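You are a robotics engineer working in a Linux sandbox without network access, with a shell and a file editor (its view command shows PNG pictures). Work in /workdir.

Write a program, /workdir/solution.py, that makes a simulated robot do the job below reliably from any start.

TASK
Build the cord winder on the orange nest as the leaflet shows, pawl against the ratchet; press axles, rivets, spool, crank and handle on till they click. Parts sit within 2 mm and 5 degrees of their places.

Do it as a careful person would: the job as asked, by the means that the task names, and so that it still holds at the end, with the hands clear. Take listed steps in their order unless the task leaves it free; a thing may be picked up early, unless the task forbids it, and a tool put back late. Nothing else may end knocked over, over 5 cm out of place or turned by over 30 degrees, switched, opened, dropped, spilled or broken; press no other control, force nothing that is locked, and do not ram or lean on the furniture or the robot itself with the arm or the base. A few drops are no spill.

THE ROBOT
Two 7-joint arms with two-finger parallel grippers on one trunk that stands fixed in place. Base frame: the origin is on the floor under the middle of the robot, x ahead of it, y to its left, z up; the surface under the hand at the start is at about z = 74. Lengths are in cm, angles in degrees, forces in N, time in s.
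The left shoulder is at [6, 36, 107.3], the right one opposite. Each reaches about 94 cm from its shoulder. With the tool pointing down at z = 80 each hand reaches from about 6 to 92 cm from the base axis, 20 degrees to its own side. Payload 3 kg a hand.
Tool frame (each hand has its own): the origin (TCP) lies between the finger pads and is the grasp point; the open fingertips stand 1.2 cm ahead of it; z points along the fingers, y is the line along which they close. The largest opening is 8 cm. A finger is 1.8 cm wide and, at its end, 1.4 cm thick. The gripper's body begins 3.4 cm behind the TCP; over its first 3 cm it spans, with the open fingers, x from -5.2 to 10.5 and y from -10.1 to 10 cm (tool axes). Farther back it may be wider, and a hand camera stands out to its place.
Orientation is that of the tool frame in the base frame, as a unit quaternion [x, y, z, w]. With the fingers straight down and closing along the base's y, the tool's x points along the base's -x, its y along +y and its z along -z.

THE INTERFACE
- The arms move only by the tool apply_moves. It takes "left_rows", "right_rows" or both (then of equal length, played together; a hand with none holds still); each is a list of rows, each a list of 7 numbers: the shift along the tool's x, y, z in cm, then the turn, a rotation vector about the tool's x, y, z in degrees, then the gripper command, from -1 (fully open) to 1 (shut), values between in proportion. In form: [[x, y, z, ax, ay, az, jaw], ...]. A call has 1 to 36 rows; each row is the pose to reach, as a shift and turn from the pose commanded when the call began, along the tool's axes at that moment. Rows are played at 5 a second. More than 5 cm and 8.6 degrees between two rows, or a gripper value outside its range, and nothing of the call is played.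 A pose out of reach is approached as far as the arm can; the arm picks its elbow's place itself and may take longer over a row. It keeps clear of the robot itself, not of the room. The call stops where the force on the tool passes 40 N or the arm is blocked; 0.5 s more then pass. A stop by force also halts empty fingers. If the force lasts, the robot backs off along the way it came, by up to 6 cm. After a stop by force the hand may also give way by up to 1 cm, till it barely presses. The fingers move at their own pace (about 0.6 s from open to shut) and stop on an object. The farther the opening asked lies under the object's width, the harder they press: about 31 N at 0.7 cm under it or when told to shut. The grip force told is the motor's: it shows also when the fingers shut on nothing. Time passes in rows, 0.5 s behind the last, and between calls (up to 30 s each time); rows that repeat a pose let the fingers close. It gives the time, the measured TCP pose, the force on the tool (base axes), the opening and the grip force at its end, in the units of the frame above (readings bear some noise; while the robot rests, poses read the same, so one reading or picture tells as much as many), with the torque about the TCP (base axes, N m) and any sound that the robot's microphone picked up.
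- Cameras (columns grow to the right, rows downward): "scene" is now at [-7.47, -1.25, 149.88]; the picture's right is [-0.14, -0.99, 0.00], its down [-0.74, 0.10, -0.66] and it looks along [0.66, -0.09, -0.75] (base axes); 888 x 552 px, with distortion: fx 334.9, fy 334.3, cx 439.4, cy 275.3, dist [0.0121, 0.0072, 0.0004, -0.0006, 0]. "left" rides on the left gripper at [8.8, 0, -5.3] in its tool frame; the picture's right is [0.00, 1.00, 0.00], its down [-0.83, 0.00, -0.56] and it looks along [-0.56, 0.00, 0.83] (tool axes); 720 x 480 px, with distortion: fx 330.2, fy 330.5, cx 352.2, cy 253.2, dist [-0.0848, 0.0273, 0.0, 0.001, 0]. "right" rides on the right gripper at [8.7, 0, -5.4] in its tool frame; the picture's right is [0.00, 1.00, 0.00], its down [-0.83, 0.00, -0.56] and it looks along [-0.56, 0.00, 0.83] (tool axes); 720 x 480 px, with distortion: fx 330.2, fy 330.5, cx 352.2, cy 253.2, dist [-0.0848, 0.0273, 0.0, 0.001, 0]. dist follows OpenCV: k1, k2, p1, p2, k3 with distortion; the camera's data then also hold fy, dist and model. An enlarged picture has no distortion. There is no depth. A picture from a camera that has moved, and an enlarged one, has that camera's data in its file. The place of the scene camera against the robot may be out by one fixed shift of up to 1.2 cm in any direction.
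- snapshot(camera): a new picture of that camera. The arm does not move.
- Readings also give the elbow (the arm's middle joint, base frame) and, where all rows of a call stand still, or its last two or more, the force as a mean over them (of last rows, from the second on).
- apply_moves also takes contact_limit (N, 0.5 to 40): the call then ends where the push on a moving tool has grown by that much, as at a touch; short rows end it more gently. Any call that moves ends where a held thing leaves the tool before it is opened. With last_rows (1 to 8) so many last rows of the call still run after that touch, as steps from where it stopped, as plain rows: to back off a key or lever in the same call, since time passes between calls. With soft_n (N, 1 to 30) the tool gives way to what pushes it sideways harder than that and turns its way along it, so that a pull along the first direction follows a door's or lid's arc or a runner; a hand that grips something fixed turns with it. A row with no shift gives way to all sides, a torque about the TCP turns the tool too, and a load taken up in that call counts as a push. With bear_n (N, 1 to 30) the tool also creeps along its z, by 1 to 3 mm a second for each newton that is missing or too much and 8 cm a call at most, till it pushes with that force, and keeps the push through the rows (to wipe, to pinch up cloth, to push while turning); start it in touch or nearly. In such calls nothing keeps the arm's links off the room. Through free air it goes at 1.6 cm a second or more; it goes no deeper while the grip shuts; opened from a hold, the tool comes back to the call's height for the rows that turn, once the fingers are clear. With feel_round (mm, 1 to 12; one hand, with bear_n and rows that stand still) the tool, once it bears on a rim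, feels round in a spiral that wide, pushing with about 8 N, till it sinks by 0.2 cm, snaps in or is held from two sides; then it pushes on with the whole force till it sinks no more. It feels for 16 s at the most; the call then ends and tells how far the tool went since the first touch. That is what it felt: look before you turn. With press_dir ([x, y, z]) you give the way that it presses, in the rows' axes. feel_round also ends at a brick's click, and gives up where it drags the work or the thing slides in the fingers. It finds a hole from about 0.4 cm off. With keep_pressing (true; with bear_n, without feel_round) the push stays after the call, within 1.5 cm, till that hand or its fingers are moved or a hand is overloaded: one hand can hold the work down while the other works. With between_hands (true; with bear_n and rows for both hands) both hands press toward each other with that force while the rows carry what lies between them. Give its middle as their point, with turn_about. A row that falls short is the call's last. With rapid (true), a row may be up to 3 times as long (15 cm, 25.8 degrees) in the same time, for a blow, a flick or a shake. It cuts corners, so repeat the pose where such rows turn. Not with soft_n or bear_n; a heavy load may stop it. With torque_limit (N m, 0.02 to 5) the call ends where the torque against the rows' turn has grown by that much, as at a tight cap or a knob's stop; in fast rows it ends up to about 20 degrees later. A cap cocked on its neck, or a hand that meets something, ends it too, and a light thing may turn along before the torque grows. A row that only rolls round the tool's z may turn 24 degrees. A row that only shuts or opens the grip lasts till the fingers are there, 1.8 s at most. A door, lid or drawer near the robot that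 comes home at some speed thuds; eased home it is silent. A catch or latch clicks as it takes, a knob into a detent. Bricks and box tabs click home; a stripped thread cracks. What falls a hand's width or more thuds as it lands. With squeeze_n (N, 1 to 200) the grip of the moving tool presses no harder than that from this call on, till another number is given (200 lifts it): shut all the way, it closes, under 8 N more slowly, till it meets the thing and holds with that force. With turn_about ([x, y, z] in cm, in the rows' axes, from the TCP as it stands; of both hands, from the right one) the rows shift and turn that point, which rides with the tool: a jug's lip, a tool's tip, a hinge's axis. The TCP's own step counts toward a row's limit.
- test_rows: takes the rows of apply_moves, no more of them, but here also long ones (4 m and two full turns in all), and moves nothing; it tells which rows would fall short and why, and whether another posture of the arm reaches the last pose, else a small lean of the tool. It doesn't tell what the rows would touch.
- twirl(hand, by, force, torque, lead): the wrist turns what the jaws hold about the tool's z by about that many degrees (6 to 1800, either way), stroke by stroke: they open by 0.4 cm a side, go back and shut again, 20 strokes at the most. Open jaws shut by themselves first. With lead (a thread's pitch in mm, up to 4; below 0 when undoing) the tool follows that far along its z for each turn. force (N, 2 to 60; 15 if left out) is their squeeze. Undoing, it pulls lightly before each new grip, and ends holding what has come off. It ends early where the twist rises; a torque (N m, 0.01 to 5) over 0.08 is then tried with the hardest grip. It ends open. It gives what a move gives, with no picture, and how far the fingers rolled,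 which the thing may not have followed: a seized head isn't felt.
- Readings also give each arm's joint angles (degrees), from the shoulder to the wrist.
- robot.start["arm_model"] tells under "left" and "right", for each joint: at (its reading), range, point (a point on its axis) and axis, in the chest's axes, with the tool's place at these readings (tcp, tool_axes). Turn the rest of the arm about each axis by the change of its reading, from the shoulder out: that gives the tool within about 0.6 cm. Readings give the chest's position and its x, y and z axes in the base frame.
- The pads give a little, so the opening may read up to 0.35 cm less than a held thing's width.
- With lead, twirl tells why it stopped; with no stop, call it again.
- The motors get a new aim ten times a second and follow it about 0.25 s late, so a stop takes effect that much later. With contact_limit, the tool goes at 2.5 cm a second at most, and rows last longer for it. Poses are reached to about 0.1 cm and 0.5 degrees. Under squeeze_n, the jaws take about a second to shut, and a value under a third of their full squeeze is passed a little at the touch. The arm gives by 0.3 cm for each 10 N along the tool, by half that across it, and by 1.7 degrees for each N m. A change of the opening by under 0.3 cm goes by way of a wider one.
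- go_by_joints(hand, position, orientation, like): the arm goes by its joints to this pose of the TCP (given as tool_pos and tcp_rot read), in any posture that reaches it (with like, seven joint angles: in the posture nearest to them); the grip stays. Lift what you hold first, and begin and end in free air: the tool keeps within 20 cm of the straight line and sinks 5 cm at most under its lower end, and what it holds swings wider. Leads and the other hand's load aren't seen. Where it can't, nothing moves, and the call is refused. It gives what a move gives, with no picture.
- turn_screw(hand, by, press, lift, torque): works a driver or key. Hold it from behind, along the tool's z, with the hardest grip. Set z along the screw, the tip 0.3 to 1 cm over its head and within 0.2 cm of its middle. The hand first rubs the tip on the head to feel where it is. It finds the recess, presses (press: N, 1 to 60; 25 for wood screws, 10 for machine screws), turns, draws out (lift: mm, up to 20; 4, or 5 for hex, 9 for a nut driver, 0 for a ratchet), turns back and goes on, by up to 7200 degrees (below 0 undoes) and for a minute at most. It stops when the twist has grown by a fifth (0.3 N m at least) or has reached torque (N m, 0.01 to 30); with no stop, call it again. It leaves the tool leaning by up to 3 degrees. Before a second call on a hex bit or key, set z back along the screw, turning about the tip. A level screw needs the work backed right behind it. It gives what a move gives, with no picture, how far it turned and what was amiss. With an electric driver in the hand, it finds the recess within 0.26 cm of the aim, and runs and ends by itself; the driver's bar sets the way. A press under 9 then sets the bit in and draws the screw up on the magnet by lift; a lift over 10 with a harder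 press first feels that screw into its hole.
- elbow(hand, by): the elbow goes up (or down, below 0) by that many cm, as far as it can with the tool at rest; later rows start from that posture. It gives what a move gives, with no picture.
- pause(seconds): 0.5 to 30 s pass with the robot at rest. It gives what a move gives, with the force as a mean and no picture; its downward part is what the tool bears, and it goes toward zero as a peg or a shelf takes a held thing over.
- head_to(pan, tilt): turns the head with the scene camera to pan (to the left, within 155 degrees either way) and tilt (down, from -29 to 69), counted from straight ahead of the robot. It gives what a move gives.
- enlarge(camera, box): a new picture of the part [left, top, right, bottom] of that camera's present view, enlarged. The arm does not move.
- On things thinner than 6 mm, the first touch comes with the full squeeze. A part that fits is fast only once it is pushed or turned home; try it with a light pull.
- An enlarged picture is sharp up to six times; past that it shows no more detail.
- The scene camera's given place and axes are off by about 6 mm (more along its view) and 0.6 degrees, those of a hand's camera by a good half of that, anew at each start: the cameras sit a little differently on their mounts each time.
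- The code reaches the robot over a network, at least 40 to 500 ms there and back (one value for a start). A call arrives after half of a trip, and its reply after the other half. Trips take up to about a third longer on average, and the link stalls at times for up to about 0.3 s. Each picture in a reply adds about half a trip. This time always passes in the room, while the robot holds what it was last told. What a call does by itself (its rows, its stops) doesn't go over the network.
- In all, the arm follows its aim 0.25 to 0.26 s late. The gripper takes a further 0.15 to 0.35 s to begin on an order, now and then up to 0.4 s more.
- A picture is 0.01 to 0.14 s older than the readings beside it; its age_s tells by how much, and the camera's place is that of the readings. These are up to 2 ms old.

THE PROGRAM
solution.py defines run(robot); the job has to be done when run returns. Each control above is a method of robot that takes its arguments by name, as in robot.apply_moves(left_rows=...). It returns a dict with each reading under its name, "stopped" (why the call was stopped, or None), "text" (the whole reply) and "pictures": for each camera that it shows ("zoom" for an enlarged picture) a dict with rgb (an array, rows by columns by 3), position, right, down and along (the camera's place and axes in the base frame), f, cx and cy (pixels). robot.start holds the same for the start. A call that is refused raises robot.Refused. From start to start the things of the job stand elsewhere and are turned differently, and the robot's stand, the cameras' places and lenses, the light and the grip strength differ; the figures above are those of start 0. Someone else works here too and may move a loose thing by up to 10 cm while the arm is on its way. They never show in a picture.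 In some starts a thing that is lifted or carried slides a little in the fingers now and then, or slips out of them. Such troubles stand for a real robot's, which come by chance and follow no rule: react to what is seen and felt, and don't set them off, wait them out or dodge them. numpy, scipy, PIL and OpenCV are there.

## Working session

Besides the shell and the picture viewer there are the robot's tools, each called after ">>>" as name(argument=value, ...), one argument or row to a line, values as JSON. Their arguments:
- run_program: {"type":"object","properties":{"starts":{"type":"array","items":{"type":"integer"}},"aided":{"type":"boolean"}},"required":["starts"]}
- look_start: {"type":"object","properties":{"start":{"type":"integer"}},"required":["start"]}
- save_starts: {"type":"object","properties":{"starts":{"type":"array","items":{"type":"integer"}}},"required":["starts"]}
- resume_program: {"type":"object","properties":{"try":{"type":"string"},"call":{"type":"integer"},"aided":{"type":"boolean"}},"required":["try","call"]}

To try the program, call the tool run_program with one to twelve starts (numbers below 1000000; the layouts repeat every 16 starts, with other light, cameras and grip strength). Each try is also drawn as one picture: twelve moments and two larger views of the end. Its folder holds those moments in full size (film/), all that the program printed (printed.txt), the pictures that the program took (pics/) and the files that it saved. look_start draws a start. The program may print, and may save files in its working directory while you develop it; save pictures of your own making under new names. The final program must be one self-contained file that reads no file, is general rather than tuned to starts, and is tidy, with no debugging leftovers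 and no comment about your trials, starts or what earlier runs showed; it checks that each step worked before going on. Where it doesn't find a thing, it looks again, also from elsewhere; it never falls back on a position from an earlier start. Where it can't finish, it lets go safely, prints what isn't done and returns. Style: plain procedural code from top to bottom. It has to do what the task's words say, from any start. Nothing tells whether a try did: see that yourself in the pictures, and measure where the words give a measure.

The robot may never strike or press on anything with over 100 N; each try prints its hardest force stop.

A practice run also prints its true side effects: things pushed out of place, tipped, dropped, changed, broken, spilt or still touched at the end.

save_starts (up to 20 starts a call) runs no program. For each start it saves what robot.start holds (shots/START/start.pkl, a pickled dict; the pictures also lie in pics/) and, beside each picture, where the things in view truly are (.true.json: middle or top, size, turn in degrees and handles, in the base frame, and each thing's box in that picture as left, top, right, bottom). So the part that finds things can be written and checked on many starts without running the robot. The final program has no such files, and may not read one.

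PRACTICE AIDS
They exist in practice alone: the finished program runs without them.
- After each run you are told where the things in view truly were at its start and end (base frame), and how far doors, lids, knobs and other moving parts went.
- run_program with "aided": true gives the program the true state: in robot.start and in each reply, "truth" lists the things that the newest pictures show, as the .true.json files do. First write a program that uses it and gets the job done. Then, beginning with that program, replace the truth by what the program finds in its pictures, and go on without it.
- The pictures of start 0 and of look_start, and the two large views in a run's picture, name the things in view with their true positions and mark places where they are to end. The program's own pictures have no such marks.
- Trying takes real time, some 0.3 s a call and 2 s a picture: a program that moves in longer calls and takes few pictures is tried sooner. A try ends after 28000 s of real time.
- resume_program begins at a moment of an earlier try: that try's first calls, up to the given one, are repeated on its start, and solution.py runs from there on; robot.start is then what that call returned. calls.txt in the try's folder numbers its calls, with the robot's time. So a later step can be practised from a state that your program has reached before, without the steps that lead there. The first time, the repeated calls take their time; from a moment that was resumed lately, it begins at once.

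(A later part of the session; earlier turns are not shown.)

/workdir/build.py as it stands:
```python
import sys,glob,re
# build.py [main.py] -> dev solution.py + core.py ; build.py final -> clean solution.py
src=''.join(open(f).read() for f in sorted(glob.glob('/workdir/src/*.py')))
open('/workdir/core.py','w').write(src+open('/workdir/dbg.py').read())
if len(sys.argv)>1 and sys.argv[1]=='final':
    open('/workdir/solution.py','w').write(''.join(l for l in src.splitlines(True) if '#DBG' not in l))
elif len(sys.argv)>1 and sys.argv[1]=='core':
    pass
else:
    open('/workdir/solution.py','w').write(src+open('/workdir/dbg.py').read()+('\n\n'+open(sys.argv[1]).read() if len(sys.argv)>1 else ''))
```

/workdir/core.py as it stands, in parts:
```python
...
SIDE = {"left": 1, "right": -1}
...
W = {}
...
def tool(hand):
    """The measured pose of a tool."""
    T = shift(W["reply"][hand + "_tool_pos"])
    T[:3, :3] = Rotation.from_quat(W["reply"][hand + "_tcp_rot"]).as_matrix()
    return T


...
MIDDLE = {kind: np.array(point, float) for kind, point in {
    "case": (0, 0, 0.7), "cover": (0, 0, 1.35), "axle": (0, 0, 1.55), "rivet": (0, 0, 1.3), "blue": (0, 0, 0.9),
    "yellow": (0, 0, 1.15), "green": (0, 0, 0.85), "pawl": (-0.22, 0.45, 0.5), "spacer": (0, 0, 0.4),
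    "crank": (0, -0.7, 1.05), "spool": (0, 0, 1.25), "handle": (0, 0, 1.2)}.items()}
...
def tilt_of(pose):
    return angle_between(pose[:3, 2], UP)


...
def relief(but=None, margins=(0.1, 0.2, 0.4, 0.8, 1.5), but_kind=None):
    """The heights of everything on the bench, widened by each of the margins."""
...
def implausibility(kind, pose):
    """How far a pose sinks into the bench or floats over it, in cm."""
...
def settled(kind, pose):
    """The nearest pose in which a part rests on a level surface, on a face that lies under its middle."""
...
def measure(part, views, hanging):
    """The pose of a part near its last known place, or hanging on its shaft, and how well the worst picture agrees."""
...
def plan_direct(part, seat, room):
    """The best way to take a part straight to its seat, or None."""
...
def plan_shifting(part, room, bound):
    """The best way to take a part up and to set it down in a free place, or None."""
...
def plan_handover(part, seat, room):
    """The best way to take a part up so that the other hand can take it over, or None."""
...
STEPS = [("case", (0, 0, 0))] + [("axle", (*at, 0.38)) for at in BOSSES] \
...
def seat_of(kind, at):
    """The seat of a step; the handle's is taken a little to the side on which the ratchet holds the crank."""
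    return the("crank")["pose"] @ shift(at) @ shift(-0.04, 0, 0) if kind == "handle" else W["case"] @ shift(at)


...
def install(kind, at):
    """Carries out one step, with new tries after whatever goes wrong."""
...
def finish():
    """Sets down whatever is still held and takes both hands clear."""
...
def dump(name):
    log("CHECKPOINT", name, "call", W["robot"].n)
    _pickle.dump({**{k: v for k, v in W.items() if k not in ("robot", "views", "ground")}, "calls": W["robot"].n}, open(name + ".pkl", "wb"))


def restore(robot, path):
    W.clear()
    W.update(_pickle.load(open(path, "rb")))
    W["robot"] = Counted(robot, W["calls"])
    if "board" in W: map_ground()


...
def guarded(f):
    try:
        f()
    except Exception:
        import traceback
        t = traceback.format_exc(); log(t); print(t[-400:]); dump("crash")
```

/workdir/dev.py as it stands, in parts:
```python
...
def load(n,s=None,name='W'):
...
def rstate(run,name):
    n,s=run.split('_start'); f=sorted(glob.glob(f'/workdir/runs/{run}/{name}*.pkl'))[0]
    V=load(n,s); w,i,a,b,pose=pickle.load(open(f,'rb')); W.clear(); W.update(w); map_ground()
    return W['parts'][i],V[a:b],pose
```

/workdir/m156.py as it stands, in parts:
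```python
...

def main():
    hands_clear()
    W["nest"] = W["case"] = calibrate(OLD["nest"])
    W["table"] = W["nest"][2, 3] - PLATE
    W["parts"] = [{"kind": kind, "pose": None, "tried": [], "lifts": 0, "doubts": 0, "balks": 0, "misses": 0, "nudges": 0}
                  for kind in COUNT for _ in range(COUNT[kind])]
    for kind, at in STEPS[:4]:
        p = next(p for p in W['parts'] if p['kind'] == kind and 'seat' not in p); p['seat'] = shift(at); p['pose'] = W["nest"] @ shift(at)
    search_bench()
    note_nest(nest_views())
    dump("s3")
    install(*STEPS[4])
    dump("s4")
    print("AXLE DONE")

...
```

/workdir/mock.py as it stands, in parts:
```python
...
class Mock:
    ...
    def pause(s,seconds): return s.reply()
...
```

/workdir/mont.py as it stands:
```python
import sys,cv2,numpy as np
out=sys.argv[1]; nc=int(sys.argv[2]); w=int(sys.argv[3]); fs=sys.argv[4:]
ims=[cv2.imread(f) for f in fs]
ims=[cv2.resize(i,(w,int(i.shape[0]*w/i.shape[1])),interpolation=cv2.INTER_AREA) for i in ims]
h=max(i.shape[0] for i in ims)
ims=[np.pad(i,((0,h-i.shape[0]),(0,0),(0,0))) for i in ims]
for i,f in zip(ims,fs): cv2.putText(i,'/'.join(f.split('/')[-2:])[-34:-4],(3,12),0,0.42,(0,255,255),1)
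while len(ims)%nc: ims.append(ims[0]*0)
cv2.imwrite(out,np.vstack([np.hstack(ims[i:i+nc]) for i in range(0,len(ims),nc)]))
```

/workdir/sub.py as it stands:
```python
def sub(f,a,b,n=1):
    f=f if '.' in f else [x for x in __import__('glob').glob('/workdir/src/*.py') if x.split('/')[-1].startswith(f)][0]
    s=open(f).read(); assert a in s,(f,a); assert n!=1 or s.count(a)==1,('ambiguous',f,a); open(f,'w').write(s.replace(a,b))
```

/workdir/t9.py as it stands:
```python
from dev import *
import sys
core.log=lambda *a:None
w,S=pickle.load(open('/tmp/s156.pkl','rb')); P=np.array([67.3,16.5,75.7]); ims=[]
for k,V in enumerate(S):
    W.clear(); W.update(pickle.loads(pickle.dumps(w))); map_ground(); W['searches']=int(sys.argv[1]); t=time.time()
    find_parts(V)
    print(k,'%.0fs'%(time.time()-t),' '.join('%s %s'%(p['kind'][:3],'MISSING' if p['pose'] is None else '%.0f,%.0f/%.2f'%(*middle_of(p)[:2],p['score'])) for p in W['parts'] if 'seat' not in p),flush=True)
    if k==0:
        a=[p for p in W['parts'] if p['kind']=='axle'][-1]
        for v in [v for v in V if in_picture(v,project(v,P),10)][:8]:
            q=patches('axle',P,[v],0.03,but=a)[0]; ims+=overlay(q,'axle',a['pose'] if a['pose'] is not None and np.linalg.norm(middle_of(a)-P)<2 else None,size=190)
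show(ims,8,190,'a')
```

View /workdir/pics/a.png

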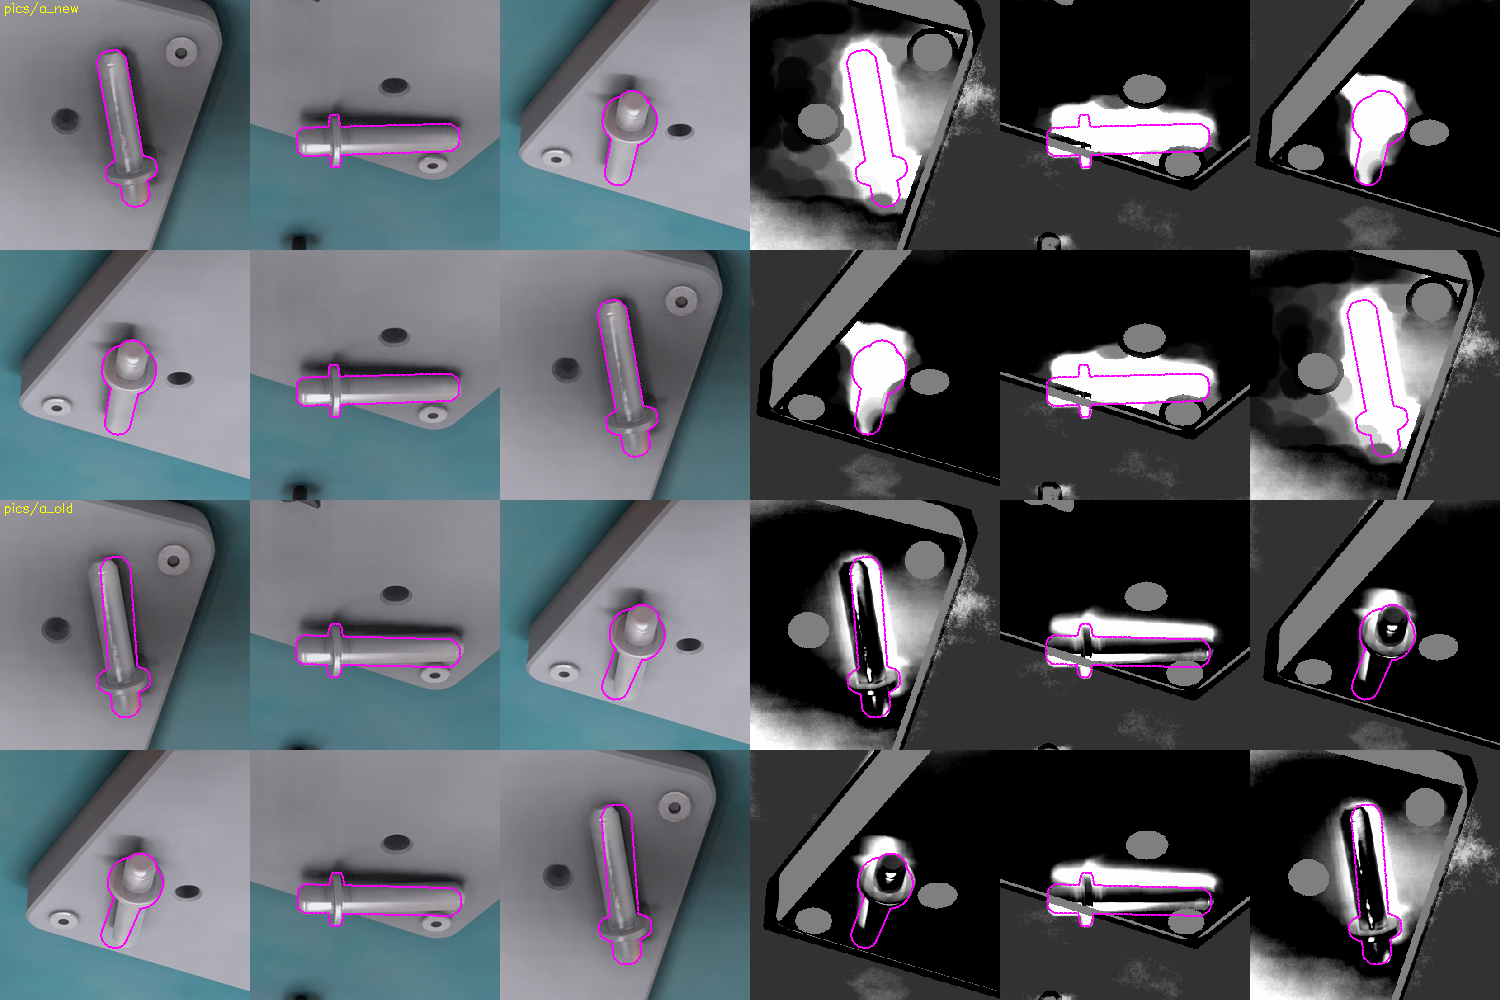

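```bash
cd /workdir && cat > t12.py <<'EOF'
from dev import *
core.log=lambda *a:None
n=0; hits=[]
for f in sorted(glob.glob('runs/0[23]*/o*_near_*.pkl')):
    try: w,i,a,b,pose=pickle.load(open(f,'rb'))
    except Exception as e: continue
    W.clear(); W.update(w); n+=1; k=W['parts'][i]['kind']
    if implausibility(k,pose)>0.25 and ((settled(k,pose)-pose)@[*MIDDLE[k],1])[2]>0 and '038' not in f: hits.append((f,round(implausibility(k,pose),2),round(tilt_of(pose)),pose[:3,3].round(1)))
print(n,len(hits))
for h in hits[:30]: print(*h)
part,views,pose=rstate('038_start156','o065'); part['pose'],s=measure(part,views,[]); seat=seat_of(*STEPS[4]); room=relief(part)
for name,plan in (('direct',plan_direct(part,seat,room)),('shift6',plan_shifting(part,room,6)),('hand',plan_handover(part,seat,room)),('shift20',plan_shifting(part,room,20))):
    print(name,plan and (round(plan['cost'],2),plan['hand'],plan['width'],plan['opening']))
EOF
timeout 200 python3 t12.py; cat > m156b.py <<'EOF'
def main():
    install(*STEPS[4])
    dump("s4")
    print("AXLE DONE")

def run(robot):
    restore(robot, "/workdir/runs/038_start156/s3.pkl")
    W["reply"] = robot.pause(seconds=0.5)
    W["aim"] = {hand: tool(hand) for hand in SIDE}
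    guarded(main)
    finish()
EOF
sed -i 's/^def main():\n    install/X/' m156b.py; python3 - <<'EOF'
s=open('/workdir/m156b.py').read()
s=s.replace('''def main():
    install''','''def main():
    real = globals()["search_bench"]
    def bounded():
        if W["searches"] > 5:
            raise SystemExit
        real()
    globals()["search_bench"] = bounded
    install''')
open('/workdir/m156b.py','w').write(s)
EOF
python3 build.py m156b.py
```

```text
1355 2
runs/029_start73/o133_near_axle.pkl 0.31 89 [58.9 -2.1 74.2]
runs/029_start73/o179_near_axle.pkl 0.45 70 [59.8  2.  73.8]
direct None
shift6 None
hand (np.float64(3.34), 'left', 1.1, np.float64(2.5))
shift20 (np.float64(14.04), 'left', 0.6, np.float64(2.0))
```

>>> resume_program(
  try="037_start156",
  call=557,
  aided=true,
)

```text
start 156: the program ran to its end; ended at 1154 s after 176 calls; force stops 0; side effects: none; picture: runs/039_start156/film.png
truly, at the start (base frame, cm): white gear case middle [75.9, 13.5, 75.7], turned -83.0 degrees; clear gear cover middle [76.4, -6.5, 75.3], turned -73.0 degrees; blue drive gear middle [77.3, -25.9, 75.8], turned -39.0 degrees; green idler gear middle [58.8, -2.8, 75.8], turned 106.0 degrees; yellow ratchet gear middle [51.3, -14.2, 76.4], turned -26.0 degrees; long black pawl middle [64.1, 21.1, 75.9], turned 138.0 degrees; brass spacer middle [41.3, 30.9, 74.4], turned -119.0 degrees; brass spacer middle [54.1, 13.6, 74.4], turned 83.0 degrees; steel axle middle [76.2, 25.8, 75.7], turned -37.0 degrees; steel axle middle [67.5, -0.8, 75.7], turned -142.0 degrees; steel axle middle [49.6, 1.4, 75.7], turned -12.0 degrees; steel axle middle [64.4, 3.7, 75.7], turned -171.0 degrees; black push rivet middle [85.5, 26.2, 74.9], turned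 126.0 degrees; black push rivet middle [39.7, 23.6, 74.9], turned 68.0 degrees; black push rivet middle [69.2, 8.9, 74.9], turned 36.0 degrees; black push rivet middle [41.3, 17.7, 74.9], turned -146.0 degrees
truly, at the end (base frame, cm): white gear case middle [58.9, 1.5, 76.9], turned -89.0 degrees; clear gear cover middle [76.4, -6.5, 75.3], turned -73.0 degrees; blue drive gear middle [77.3, -25.9, 75.8], turned -39.0 degrees; green idler gear middle [41.5, -0.8, 74.6], turned -169.0 degrees; yellow ratchet gear middle [51.3, -14.2, 76.4], turned -26.0 degrees; long black pawl middle [64.1, 21.1, 75.9], turned 138.0 degrees; brass spacer middle [41.3, 30.9, 74.4], turned -119.0 degrees; brass spacer middle [54.1, 13.6, 74.4], turned 83.0 degrees; steel axle middle [58.1, -3.1, 77.3], turned -150.0 degrees; steel axle middle [58.9, 2.7, 77.3], turned -144.0 degrees; steel axle middle [58.9, -0.3, 77.3], turned -13.0 degrees; steel axle middle [58.9, 5.9, 77.3], turned 112.0 degrees; black push rivet middle [85.5, 26.2, 74.9], turned 126.0 degrees; black push rivet middle [39.7, 23.6, 74.9], turned 68.0 degrees; black push rivet middle [69.2, 8.9, 74.9], turned 36.0 degrees; black push rivet middle [41.3, 17.7, 74.9], turned -146.0 degrees
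Fitted the axle, 0.7 mm from its place.
AXLE DONE
```

```bash
cd /workdir && grep -E "LOCATE|FOUND|TROUBLE|IN HAND|MOUNTED|SITS" runs/039_start156/log.txt | sed 's/FOUND.*axle/FOUND axle/' | cut -c1-170; python3 - <<'EOF'
from sub import sub
sub('30','''    if W["searches"] > 2 and "hand" not in (but or {}):
''','''    if searching_hard() and "hand" not in (but or {}):
''')
sub('30','''def unevenness(bright, grey, cell):''','''def searching_hard():
    """Whether the first searches of a step have failed, so that fainter signs of a part count too."""
    return W["searches"] > 2


def unevenness(bright, grey, cell):''')
sub('40','''"steel" if W["searches"] > 2 else "plain"''','''"steel" if searching_hard() else "plain"''')
EOF
python3 build.py final && cp solution.py final_v4.py && rm -rf src_bak17 && cp -r src src_bak17 && diff final_v3.py solution.py; python3 -m py_compile solution.py; python3 -m pyflakes solution.py 2>&1 | head; awk 'length>120' solution.py | wc -l; grep -n "DBG\|log(\|pickle\|open(" solution.py | grep -v "np.log" ; timeout 100 python3 t9.py 4 | sed 's/.*axl/axl/'
```

```text
[  14   887 v3] FOUND axle MISSING
[  93   958 v19] FOUND axle 0.53
[ 120   990 v22] LOCATE axle 0.19 [ 62.11 -24.    75.19] 0 TRUTH d [  3.21 -23.7   -0.4 ] tilt 0.0/1 yaw -90.0/-13.0
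[ 138  1007 v25] FOUND axle 0.72
[ 149  1022 v28] LOCATE axle 0.61 [65.77 15.81 75.83] 96 TRUTH d [ 0.02  0.01 -0.05] tilt 96.0/96 yaw 24.5/-71.0
[ 178  1052 v31] IN HAND axle score 0.92 moved(tool) [-0.024 -0.    -0.019] [0. 0. 0.] TRUTH d [-0.01 -0.    0.06] tilt 90.1/90 yaw -33.2/-179.0
[ 229  1099 v33] IN HAND axle score 0.89 moved(tool) [ 0.065  0.    -0.039] [0. 0. 0.] TRUTH d [-0.02 -0.06 -0.04] tilt 0.1/1 yaw 89.9/-134.0
[ 271  1122 v33] MOUNTED axle -0.4 True
[ 290  1143 v36] SITS axle [ 0.04 -0.03 -0.05] 2.7 agree 0.33 crisp 0.81 TRUTH d [ 0.02 -0.05 -0.06] tilt 0.0/0 yaw -87.1/-150.0
715a716,729
> def searching_hard():
>     """Whether the first searches of a step have failed, so that fainter signs of a part count too."""
>     return W["searches"] > 2
> 
> 
> def unevenness(bright, grey, cell):
>     """How steeply the brightness changes all round each pixel of a tray, which is even where nothing lies."""
>     small, large = (cv2.getStructuringElement(cv2.MORPH_ELLIPSE, (2 * round(radius / cell) + 1,) * 2)
>                     for radius in (0.12, 0.3))
>     steep = np.hypot(*np.gradient(cv2.GaussianBlur(np.log(bright + 10), (0, 0), 0.06 / cell))) / cell
>     inner = cv2.erode(np.uint8(grey), small) > 0
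>     return cv2.erode(np.where(inner, cv2.dilate(steep * inner, small), np.float32(9)), large) * inner
> 
> 
743a758,760
>     if searching_hard() and "hand" not in (but or {}):
>         uneven = ramp(unevenness(bright, grey, view.get("cell", 0.11)), 0.35, 0.2)
>         maps["steel"] = np.where(grey, np.maximum(maps["plain"], uneven), maps["steel"])
1245c1262,1263
<     rests = drop < 0.25 and implausibility(kind, resting) < 0.1
---
>     sunken = implausibility(kind, pose) > 0.25 and ((resting - pose) @ [*MIDDLE[kind], 1])[2] > 0
>     rests = (drop < 0.25 or sunken) and implausibility(kind, resting) < 0.1
1376c1394
<                           (["crank", "pawl", "rivet", "axle"], "plain")):
---
>                           (["crank", "pawl", "rivet", "axle"], "steel" if searching_hard() else "plain")):
python3.13: No module named pyflakes
0
axl 67,16/0.66
axl 67,16/0.63
axl 67,16/0.67
```

>>> run_program(
  starts=[160,161,163,166,169,172],
)

```text
start 160: the program ran to its end; ended at 2359 s after 1681 calls; force stops 0; side effects: none; picture: runs/040_start160/film.png
truly, at the start (base frame, cm): white gear case middle [75.5, 9.5, 75.7], turned -104.0 degrees; clear gear cover middle [75.2, -14.7, 75.3], turned 114.0 degrees; blue drive gear middle [61.5, -4.7, 77.0], turned -58.0 degrees; green idler gear middle [63.2, -24.6, 75.8], turned 115.0 degrees; yellow ratchet gear middle [56.6, -37.0, 76.4], turned -129.0 degrees; long black pawl middle [65.1, 23.7, 75.9], turned -92.0 degrees; brass spacer middle [49.9, 11.7, 74.4], turned -148.0 degrees; brass spacer middle [57.9, 4.8, 75.6], turned -85.0 degrees; steel axle middle [52.2, 7.2, 75.7], turned -171.0 degrees; steel axle middle [77.0, 22.5, 75.7], turned 107.0 degrees; steel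 axle middle [73.2, 27.4, 75.7], turned -6.0 degrees; steel axle middle [50.8, -5.3, 75.7], turned -164.0 degrees; black push rivet middle [68.2, 28.8, 74.9], turned 39.0 degrees; black push rivet middle [45.3, 19.4, 74.9], turned -146.0 degrees; black push rivet middle [57.1, -14.5, 74.9], turned 73.0 degrees; black push rivet middle [45.6, 27.7, 74.9], turned 61.0 degrees
truly, at the end (base frame, cm): white gear case middle [59.1, -3.5, 76.9], turned -90.0 degrees; clear gear cover middle [59.1, -3.5, 77.6], turned -90.0 degrees; blue drive gear middle [59.0, 0.9, 78.2], turned -45.0 degrees; green idler gear middle [59.1, -2.3, 77.0], turned -173.0 degrees; yellow ratchet gear middle [59.1, -5.3, 78.2], turned -90.0 degrees; long black pawl middle [59.1, -7.7, 77.0], turned -89.0 degrees; brass spacer middle [58.2, -8.1, 78.1], turned 166.0 degrees; brass spacer middle [59.1, -2.3, 78.1], turned -81.0 degrees; steel axle middle [59.1, 0.9, 77.3], turned 160.0 degrees; steel axle middle [59.1, -5.3, 77.3], turned 91.0 degrees; steel axle middle [58.2, -8.1, 77.3], turned -50.0 degrees; steel axle middle [59.1, -2.3, 77.3], turned 119.0 degrees; black push rivet middle [57.1, -10.5, 78.9], turned 85.0 degrees; black push rivet middle [60.9, -10.5, 78.9], turned -178.0 degrees; black push rivet middle [61.0, 3.5, 78.8], turned 106.0 degrees; black push rivet middle [57.2, 3.5, 78.9], turned 77.0 degrees
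Fitted the case, 0.7 mm from its place.
Fitted the axle, 0.9 mm from its place.
Fitted the axle, 0.7 mm from its place.
Fitted the axle, 0.9 mm from its place.
Fitted the axle, 0.7 mm from its place.
Fitted the blue, 1.0 mm from its place.
Fitted the yellow, 0.4 mm from its place.
Fitted the pawl, 1.3 mm from its place.
Fitted the green, 0.3 mm from its place.
While fitting the spacer: the spacer slipped out of the fingers.
Fitted the spacer, 0.6 mm from its place.
Fitted the spacer, 0.5 mm from its place.
Fitted the cover, 0.8 mm from its place.
Fitted the rivet, 0.6 mm from its place.
Fitted the rivet, 0.3 mm from its place.
Fitted the rivet, 0.4 mm from its place.
Fitted the rivet, 0.4 mm from its place.
Fitted the crank, 1.1 mm from its place.
Fitted the spool, 0.4 mm from its place.
Fitted the handle, 0.5 mm from its place.
The crank is 1.6 degrees out of line, its handle 0.8 mm.
The cord winder is built.

start 161: the program ran to its end; ended at 2751 s after 1775 calls; force stops 0; side effects: none; picture: runs/040_start161/film.png
truly, at the start (base frame, cm): white gear case middle [75.0, 9.9, 75.7], turned -86.0 degrees; clear gear cover middle [77.7, -8.1, 75.3], turned 90.0 degrees; blue drive gear middle [47.7, 5.0, 75.8], turned -37.0 degrees; green idler gear middle [60.8, -2.0, 75.8], turned 148.0 degrees; yellow ratchet gear middle [63.7, -20.6, 77.0], turned -158.0 degrees; long black pawl middle [61.0, 24.0, 75.9], turned -151.0 degrees; brass spacer middle [67.4, 18.6, 75.6], turned -145.0 degrees; brass spacer middle [57.0, 5.0, 75.6], turned 134.0 degrees; steel axle middle [67.3, 10.5, 75.7], turned 162.0 degrees; steel axle middle [77.5, 24.9, 75.7], turned 161.0 degrees; steel axle middle [66.4, -10.2, 75.7], turned -86.0 degrees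; steel axle middle [71.2, 36.6, 75.7], turned 49.0 degrees; black push rivet middle [79.4, 30.4, 74.9], turned -12.0 degrees; black push rivet middle [62.4, -9.5, 74.9], turned 75.0 degrees; black push rivet middle [66.7, 7.2, 74.9], turned 75.0 degrees; black push rivet middle [45.4, 14.2, 74.9], turned -169.0 degrees
truly, at the end (base frame, cm): white gear case middle [59.0, 1.6, 76.9], turned -90.0 degrees; clear gear cover middle [59.0, 1.6, 77.6], turned -90.0 degrees; blue drive gear middle [59.0, 6.0, 78.2], turned -34.0 degrees; green idler gear middle [59.0, 2.8, 77.0], turned 159.0 degrees; yellow ratchet gear middle [59.0, -0.2, 78.2], turned -92.0 degrees; long black pawl middle [59.0, -2.6, 77.0], turned -89.0 degrees; brass spacer middle [58.2, -3.0, 78.1], turned -161.0 degrees; brass spacer middle [59.0, 2.8, 78.1], turned 134.0 degrees; steel axle middle [59.0, 6.0, 77.3], turned 146.0 degrees; steel axle middle [59.0, -0.2, 77.3], turned 115.0 degrees; steel axle middle [59.0, 2.8, 77.3], turned -76.0 degrees; steel axle middle [58.2, -3.0, 77.3], turned 10.0 degrees; black push rivet middle [57.1, -5.4, 78.9], turned -11.0 degrees; black push rivet middle [60.9, -5.4, 78.8], turned 60.0 degrees; black push rivet middle [60.9, 8.6, 78.9], turned -150.0 degrees; black push rivet middle [57.1, 8.6, 78.9], turned -140.0 degrees
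Fitted the case, 0.7 mm from its place.
Fitted the axle, 0.9 mm from its place.
Fitted the axle, 1.2 mm from its place.
Fitted the axle, 0.4 mm from its place.
Fitted the axle, 0.6 mm from its place.
Fitted the blue, 0.5 mm from its place.
Fitted the yellow, 0.5 mm from its place.
Fitted the pawl, 0.8 mm from its place.
Fitted the green, 0.5 mm from its place.
Fitted the spacer, 0.6 mm from its place.
Fitted the spacer, 0.6 mm from its place.
Fitted the cover, 0.8 mm from its place.
Fitted the rivet, 0.8 mm from its place.
Fitted the rivet, 0.4 mm from its place.
Fitted the rivet, 0.8 mm from its place.
Fitted the rivet, 0.7 mm from its place.
While fitting the crank: the crank slipped out of the fingers.
While fitting the crank: the crank slipped out of the fingers.
Fitted the crank, 0.7 mm from its place.
Fitted the spool, 0.6 mm from its place.
Fitted the handle, 0.4 mm from its place.
The crank is 1.2 degrees out of line, its handle 0.8 mm.
The cord winder is built.

start 163: the program ran to its end; ended at 2360 s after 1540 calls; force stops 0; side effects: none; picture: runs/040_start163/film.png
truly, at the start (base frame, cm): white gear case middle [75.1, 7.1, 75.7], turned -91.0 degrees; clear gear cover middle [73.1, -17.8, 75.3], turned -81.0 degrees; blue drive gear middle [49.2, -2.8, 75.8], turned -63.0 degrees; green idler gear middle [60.8, -1.8, 75.8], turned 25.0 degrees; yellow ratchet gear middle [58.1, -15.5, 76.5], turned -3.0 degrees; long black pawl middle [65.2, 20.0, 75.9], turned 102.0 degrees; brass spacer middle [57.0, -8.6, 75.6], turned -15.0 degrees; brass spacer middle [47.0, -17.0, 74.4], turned -168.0 degrees; steel axle middle [77.4, 17.4, 75.7], turned -16.0 degrees; steel axle middle [48.6, 32.9, 75.7], turned 93.0 degrees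; steel axle middle [38.7, 18.3, 75.7], turned -6.0 degrees; steel axle middle [63.7, 8.2, 75.7], turned -113.0 degrees; black push rivet middle [77.7, 30.8, 74.9], turned 31.0 degrees; black push rivet middle [71.7, 22.5, 74.9], turned -136.0 degrees; black push rivet middle [49.9, 13.2, 74.9], turned 115.0 degrees; black push rivet middle [68.5, -2.2, 74.9], turned -80.0 degrees
truly, at the end (base frame, cm): white gear case middle [59.1, -3.5, 76.9], turned -91.0 degrees; clear gear cover middle [59.1, -3.5, 77.6], turned -91.0 degrees; blue drive gear middle [59.1, 0.9, 78.2], turned -79.0 degrees; green idler gear middle [59.1, -2.3, 77.0], turned 33.0 degrees; yellow ratchet gear middle [59.1, -5.3, 78.2], turned -91.0 degrees; long black pawl middle [59.1, -7.7, 77.0], turned -89.0 degrees; brass spacer middle [59.1, -2.3, 78.1], turned -2.0 degrees; brass spacer middle [58.2, -8.1, 78.1], turned -170.0 degrees; steel axle middle [59.1, -2.3, 77.3], turned -31.0 degrees; steel axle middle [58.2, -8.1, 77.3], turned 47.0 degrees; steel axle middle [59.1, 0.9, 77.3], turned -110.0 degrees; black push rivet middle [57.1, -10.5, 78.8], turned -60.0 degrees; black push rivet middle [57.2, 3.5, 78.8], turned 179.0 degrees; black push rivet middle [60.9, -10.5, 78.8], turned 22.0 degrees; black push rivet middle [61.0, 3.5, 78.8], turned -38.0 degrees; spool of red cord middle [59.1, -5.3, 80.2], turned 41.0 degrees
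Fitted the case, 0.2 mm from its place.
Fitted the axle, 0.7 mm from its place.
Fitted the axle, 0.4 mm from its place.
Fitted the axle, 0.7 mm from its place.
Fitted the axle, 0.6 mm from its place.
Fitted the blue, 0.6 mm from its place.
Fitted the yellow, 0.2 mm from its place.
Fitted the pawl, 0.9 mm from its place.
Fitted the green, 0.4 mm from its place.
Fitted the spacer, 0.3 mm from its place.
Fitted the spacer, 0.6 mm from its place.
Fitted the cover, 0.7 mm from its place.
Fitted the rivet, 0.9 mm from its place.
Fitted the rivet, 0.7 mm from its place.
Fitted the rivet, 0.3 mm from its place.
Fitted the rivet, 0.3 mm from its place.
Fitted the crank, 0.5 mm from its place.
Fitted the spool, 0.4 mm from its place.
Fitted the handle, 0.5 mm from its place.
The crank is 1.2 degrees out of line, its handle 0.9 mm.
The cord winder is built.

start 166: the program ran to its end; ended at 2782 s after 1587 calls; force stops 0; side effects: none; picture: runs/040_start166/film.png
truly, at the start (base frame, cm): white gear case middle [72.1, -7.9, 75.7], turned 91.0 degrees; clear gear cover middle [81.4, -20.1, 75.3], turned -82.0 degrees; blue drive gear middle [55.4, -24.6, 75.8], turned 19.0 degrees; green idler gear middle [54.4, -38.9, 74.6], turned 74.0 degrees; yellow ratchet gear middle [63.1, -13.1, 77.0], turned -23.0 degrees; long black pawl middle [51.2, 24.5, 74.7], turned -52.0 degrees; brass spacer middle [62.6, 26.2, 74.4], turned 56.0 degrees; brass spacer middle [72.0, 15.7, 75.6], turned 99.0 degrees; steel axle middle [84.4, -6.6, 75.7], turned -101.0 degrees; steel axle middle [76.9, 12.3, 75.7], turned -107.0 degrees; steel axle middle [55.2, -7.7, 75.7], turned -16.0 degrees; steel axle middle [60.5, -20.5, 74.9], turned 27.0 degrees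; black push rivet middle [82.5, -3.2, 74.9], turned -104.0 degrees; black push rivet middle [56.8, 10.0, 74.9], turned 20.0 degrees; black push rivet middle [80.7, 12.0, 74.9], turned 71.0 degrees; black push rivet middle [72.7, 24.2, 74.9], turned -21.0 degrees
truly, at the end (base frame, cm): white gear case middle [64.0, -8.4, 76.9], turned -90.0 degrees; clear gear cover middle [64.0, -8.4, 77.6], turned -90.0 degrees; blue drive gear middle [64.0, -4.0, 78.2], turned 17.0 degrees; green idler gear middle [64.0, -7.2, 77.0], turned 118.0 degrees; yellow ratchet gear middle [64.0, -10.2, 78.2], turned -89.0 degrees; long black pawl middle [64.0, -12.6, 77.0], turned -90.0 degrees; brass spacer middle [63.1, -13.0, 78.1], turned 9.0 degrees; brass spacer middle [63.9, -7.2, 78.1], turned 56.0 degrees; steel axle middle [64.0, -10.2, 77.3], turned -70.0 degrees; steel axle middle [63.2, -13.0, 77.3], turned -176.0 degrees; steel axle middle [64.0, -4.0, 77.3], turned -2.0 degrees; steel axle middle [64.0, -7.2, 77.3], turned -1.0 degrees; black push rivet middle [65.9, -15.4, 78.9], turned -104.0 degrees; black push rivet middle [65.9, -1.4, 78.9], turned -74.0 degrees; black push rivet middle [62.1, -1.4, 78.9], turned 86.0 degrees; black push rivet middle [62.1, -15.4, 78.8], turned -64.0 degrees
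Fitted the case, 0.5 mm from its place.
Fitted the axle, 1.1 mm from its place.
Fitted the axle, 1.4 mm from its place.
Fitted the axle, 0.8 mm from its place.
Fitted the axle, 0.7 mm from its place.
Fitted the blue, 0.5 mm from its place.
Fitted the yellow, 1.0 mm from its place.
Fitted the pawl, 1.1 mm from its place.
Fitted the green, 0.8 mm from its place.
Fitted the spacer, 0.7 mm from its place.
Fitted the spacer, 0.6 mm from its place.
Fitted the cover, 1.2 mm from its place.
Fitted the rivet, 2.1 mm from its place.
Fitted the rivet, 1.0 mm from its place.
Fitted the rivet, 0.5 mm from its place.
Fitted the rivet, 0.5 mm from its place.
Fitted the crank, 0.4 mm from its place.
Fitted the spool, 0.3 mm from its place.
Fitted the handle, 0.3 mm from its place.
The crank is -0.6 degrees out of line, its handle 0.4 mm.
The cord winder is built.

start 169: the program ran to its end; ended at 2422 s after 1719 calls; force stops 0; side effects: none; picture: runs/040_start169/film.png
truly, at the start (base frame, cm): white gear case middle [81.0, 1.5, 75.7], turned -90.0 degrees; clear gear cover middle [80.2, -16.2, 75.3], turned -88.0 degrees; blue drive gear middle [68.3, -22.3, 77.0], turned -88.0 degrees; green idler gear middle [53.1, -23.1, 74.6], turned -80.0 degrees; yellow ratchet gear middle [64.9, -4.0, 77.0], turned 78.0 degrees; long black pawl middle [67.9, 13.1, 75.9], turned 170.0 degrees; brass spacer middle [69.9, -10.2, 74.4], turned -130.0 degrees; brass spacer middle [73.9, -5.2, 74.4], turned -148.0 degrees; steel axle middle [77.3, 14.8, 75.7], turned 91.0 degrees; steel axle middle [43.0, 6.7, 75.7], turned 41.0 degrees; steel axle middle [67.4, 3.2, 74.4], turned 0.0 degrees; steel axle middle [73.8, -8.4, 75.7], turned 128.0 degrees;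 black push rivet middle [55.6, 27.4, 74.9], turned 152.0 degrees; black push rivet middle [52.1, 12.4, 74.9], turned 114.0 degrees; black push rivet middle [61.0, 2.2, 74.9], turned -166.0 degrees; black push rivet middle [79.8, 18.1, 74.9], turned -100.0 degrees
truly, at the end (base frame, cm): white gear case middle [64.0, -8.4, 76.9], turned -90.0 degrees; clear gear cover middle [64.0, -8.4, 77.6], turned -91.0 degrees; blue drive gear middle [64.0, -4.0, 78.2], turned -71.0 degrees; green idler gear middle [64.0, -7.2, 77.0], turned -49.0 degrees; yellow ratchet gear middle [64.0, -10.2, 78.2], turned 89.0 degrees; long black pawl middle [64.0, -12.6, 77.1], turned -89.0 degrees; brass spacer middle [64.0, -7.2, 78.1], turned -11.0 degrees; brass spacer middle [63.1, -13.0, 78.1], turned 133.0 degrees; steel axle middle [63.2, -13.0, 77.3], turned 76.0 degrees; steel axle middle [64.0, -7.2, 77.3], turned -90.0 degrees; steel axle middle [64.0, -4.0, 77.3], turned 160.0 degrees; black push rivet middle [62.1, -15.4, 78.8], turned 1.0 degrees; black push rivet middle [65.9, -15.4, 78.9], turned 117.0 degrees; black push rivet middle [65.9, -1.4, 78.9], turned 134.0 degrees; black push rivet middle [62.1, -1.4, 78.9], turned -86.0 degrees; spool of red cord middle [64.0, -10.2, 80.2], turned -147.0 degrees
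Fitted the case, 0.7 mm from its place.
Fitted the axle, 0.9 mm from its place.
Fitted the axle, 0.8 mm from its place.
Fitted the axle, 0.6 mm from its place.
Fitted the axle, 0.9 mm from its place.
Fitted the blue, 0.7 mm from its place.
Fitted the yellow, 0.7 mm from its place.
Fitted the pawl, 0.9 mm from its place.
Fitted the green, 0.7 mm from its place.
Fitted the spacer, 1.2 mm from its place.
Fitted the spacer, 1.0 mm from its place.
Fitted the cover, 0.9 mm from its place.
Fitted the rivet, 0.2 mm from its place.
Fitted the rivet, 0.2 mm from its place.
Fitted the rivet, 0.7 mm from its place.
Fitted the rivet, 0.7 mm from its place.
Fitted the crank, 0.8 mm from its place.
Fitted the spool, 0.9 mm from its place.
Fitted the handle, 1.1 mm from its place.
The crank is 0.8 degrees out of line, its handle 0.5 mm.
The cord winder is built.

start 172: the program ran to its end; ended at 2641 s after 1589 calls; force stops 0; side effects: none; picture: runs/040_start172/film.png
truly, at the start (base frame, cm): white gear case middle [75.9, 13.5, 75.7], turned -83.0 degrees; clear gear cover middle [76.4, -6.5, 75.3], turned -73.0 degrees; blue drive gear middle [77.3, -25.9, 75.8], turned -39.0 degrees; green idler gear middle [58.8, -2.8, 75.8], turned 106.0 degrees; yellow ratchet gear middle [51.3, -14.2, 76.4], turned -26.0 degrees; long black pawl middle [64.1, 21.1, 75.9], turned 138.0 degrees; brass spacer middle [41.3, 30.9, 74.4], turned -119.0 degrees; brass spacer middle [54.1, 13.6, 74.4], turned 83.0 degrees; steel axle middle [76.2, 25.8, 75.7], turned -37.0 degrees; steel axle middle [67.5, -0.8, 75.7], turned -142.0 degrees; steel axle middle [49.6, 1.4, 75.7], turned -12.0 degrees; steel axle middle [64.4, 3.7, 75.7], turned -171.0 degrees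; black push rivet middle [85.5, 26.2, 74.9], turned 126.0 degrees; black push rivet middle [39.7, 23.6, 74.9], turned 68.0 degrees; black push rivet middle [69.2, 8.9, 74.9], turned 36.0 degrees; black push rivet middle [41.3, 17.7, 74.9], turned -146.0 degrees
truly, at the end (base frame, cm): white gear case middle [59.0, 1.6, 76.9], turned -90.0 degrees; clear gear cover middle [59.0, 1.6, 77.6], turned -90.0 degrees; blue drive gear middle [58.9, 6.0, 78.2], turned 29.0 degrees; green idler gear middle [58.9, 2.8, 77.0], turned 149.0 degrees; yellow ratchet gear middle [59.0, -0.2, 78.2], turned 88.0 degrees; long black pawl middle [59.0, -2.6, 77.0], turned -90.0 degrees; brass spacer middle [58.1, -3.0, 78.1], turned -151.0 degrees; brass spacer middle [58.9, 2.8, 78.1], turned 85.0 degrees; steel axle middle [58.2, -3.0, 77.3], turned -71.0 degrees; steel axle middle [59.0, 2.8, 77.3], turned -144.0 degrees; steel axle middle [59.0, -0.2, 77.3], turned -13.0 degrees; steel axle middle [59.0, 6.0, 77.3], turned 112.0 degrees; black push rivet middle [57.1, -5.4, 78.9], turned 113.0 degrees; black push rivet middle [57.1, 8.6, 78.8], turned 85.0 degrees; black push rivet middle [60.9, 8.6, 78.9], turned -13.0 degrees; black push rivet middle [60.9, -5.4, 78.9], turned -162.0 degrees
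Fitted the case, 0.8 mm from its place.
Fitted the axle, 1.0 mm from its place.
Fitted the axle, 0.8 mm from its place.
Fitted the axle, 1.0 mm from its place.
Fitted the axle, 0.8 mm from its place.
Fitted the blue, 0.7 mm from its place.
Fitted the yellow, 1.4 mm from its place.
Fitted the pawl, 1.1 mm from its place.
Fitted the green, 0.5 mm from its place.
Fitted the spacer, 0.9 mm from its place.
Fitted the spacer, 1.2 mm from its place.
Fitted the cover, 0.7 mm from its place.
Fitted the rivet, 0.7 mm from its place.
Fitted the rivet, 0.5 mm from its place.
Fitted the rivet, 0.7 mm from its place.
Fitted the rivet, 0.8 mm from its place.
Fitted the crank, 1.2 mm from its place.
Fitted the spool, 0.2 mm from its place.
Fitted the handle, 0.9 mm from its place.
The crank is -1.9 degrees out of line, its handle 1.2 mm.
The cord winder is built.
```

```bash
cd /workdir; cmp solution.py final_v4.py && echo same; timeout 300 python3 endchk.py 040; ls runs/040_start160/film | tail -4; F=""; for d in runs/040_start*; do F="$F $(ls $d/pics/*zoom.png | sort -t/ -k4 -n | tail -1)"; done; python3 mont.py pics/b.png 3 520 $F
```

```text
same
160 screws 6 case [-0.01  0.07] -0.3 rivet dz [-0.02  0.01  0.03  0.  ] spool [-0.04  0.01 -0.  ] handle r 2.90 dz -0.02 crank 0.9 deg (crisp 0.94)
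161 screws 8 case [-0.08 -0.01] -0.2 rivet dz [-0.01  0.    0.01 -0.  ] spool [-0.03 -0.02 -0.02] handle r 2.92 dz -0.06 crank 0.6 deg (crisp 0.96)
163 screws 7 case [0.03 0.06] -0.7 rivet dz [-0.01 -0.02 -0.02 -0.02] spool [-0.02  0.03 -0.03] handle r 2.89 dz -0.06 crank 0.2 deg (crisp 0.97)
166 screws 7 case [-0.07 -0.03] -0.2 rivet dz [ 0.01  0.01 -0.   -0.01] spool [-0.03 -0.01 -0.01] handle r 2.86 dz -0.02 crank -0.6 deg (crisp 0.96)
169 screws 7 case [-0.05 -0.  ] -0.3 rivet dz [-0.01 -0.   -0.01  0.  ] spool [-0.02 -0.04 -0.02] handle r 2.86 dz -0.02 crank 0.9 deg (crisp 0.97)
172 screws 8 case [-0.06 -0.03] -0.2 rivet dz [-0.01 -0.01 -0.01 -0.01] spool [ 0.03  0.02 -0.03] handle r 2.90 dz -0.05 crank -1.7 deg (crisp 0.95)
08_1245s.png
09_1532s.png
10_1985s.png
11_2359s.png
```

View /workdir/pics/b.png

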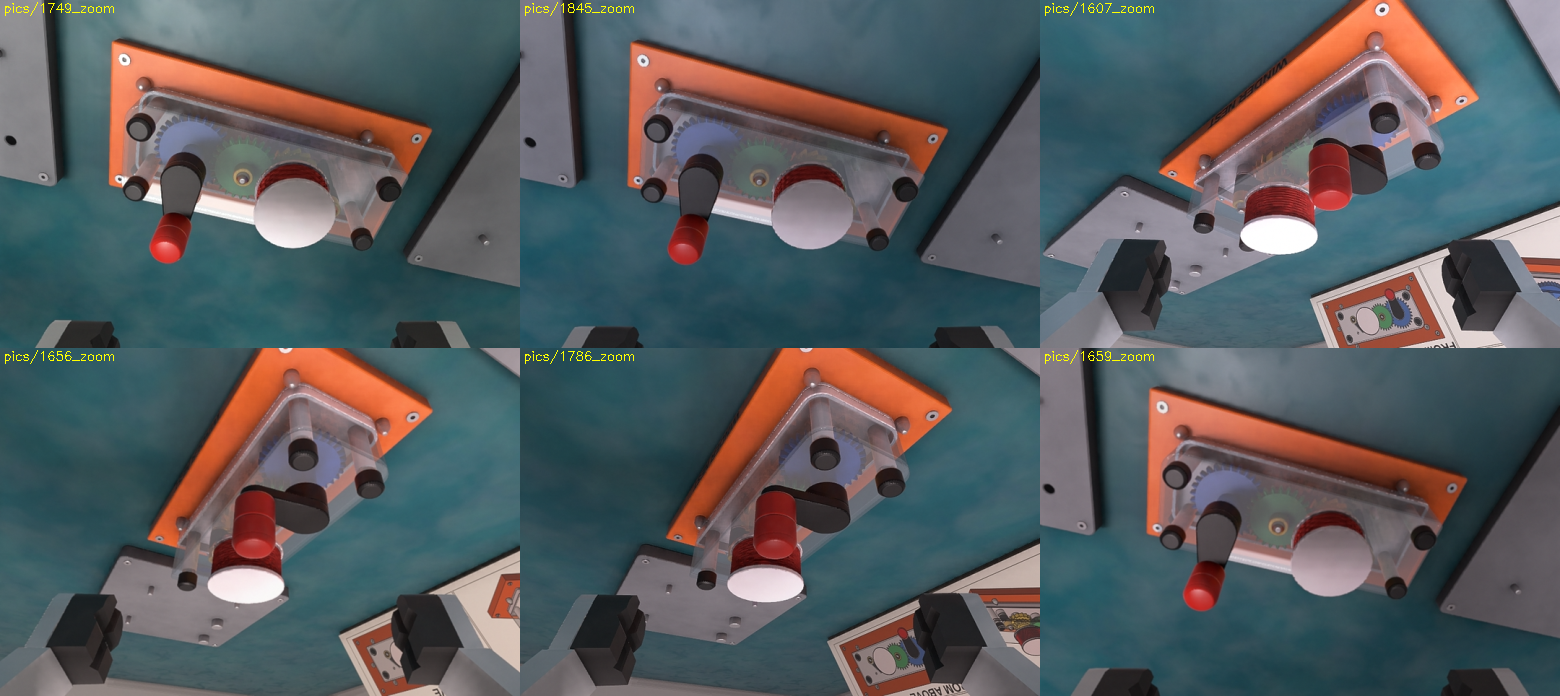

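View /workdir/runs/040_start161/film.png

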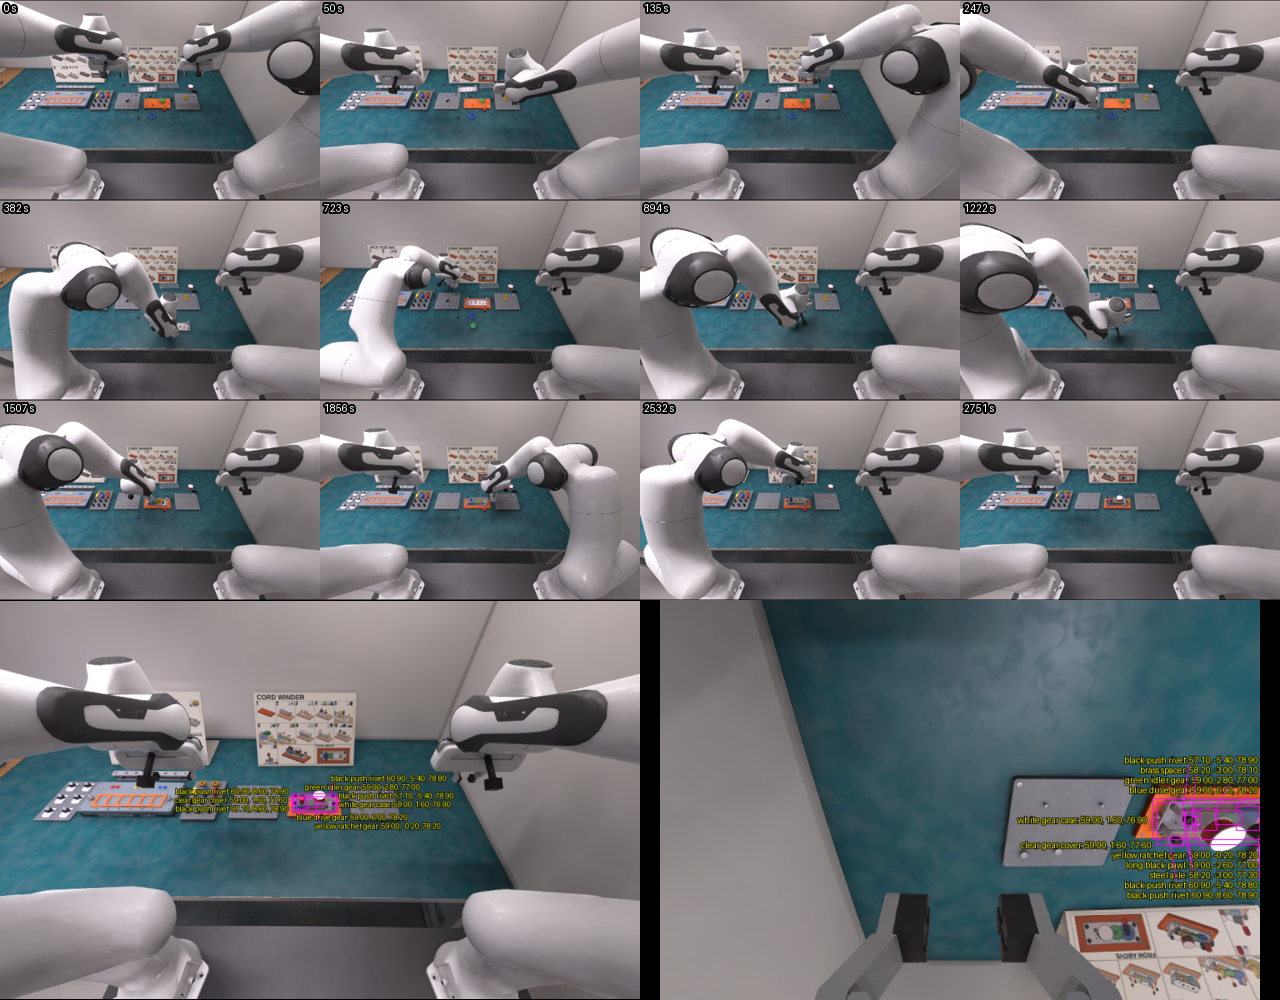

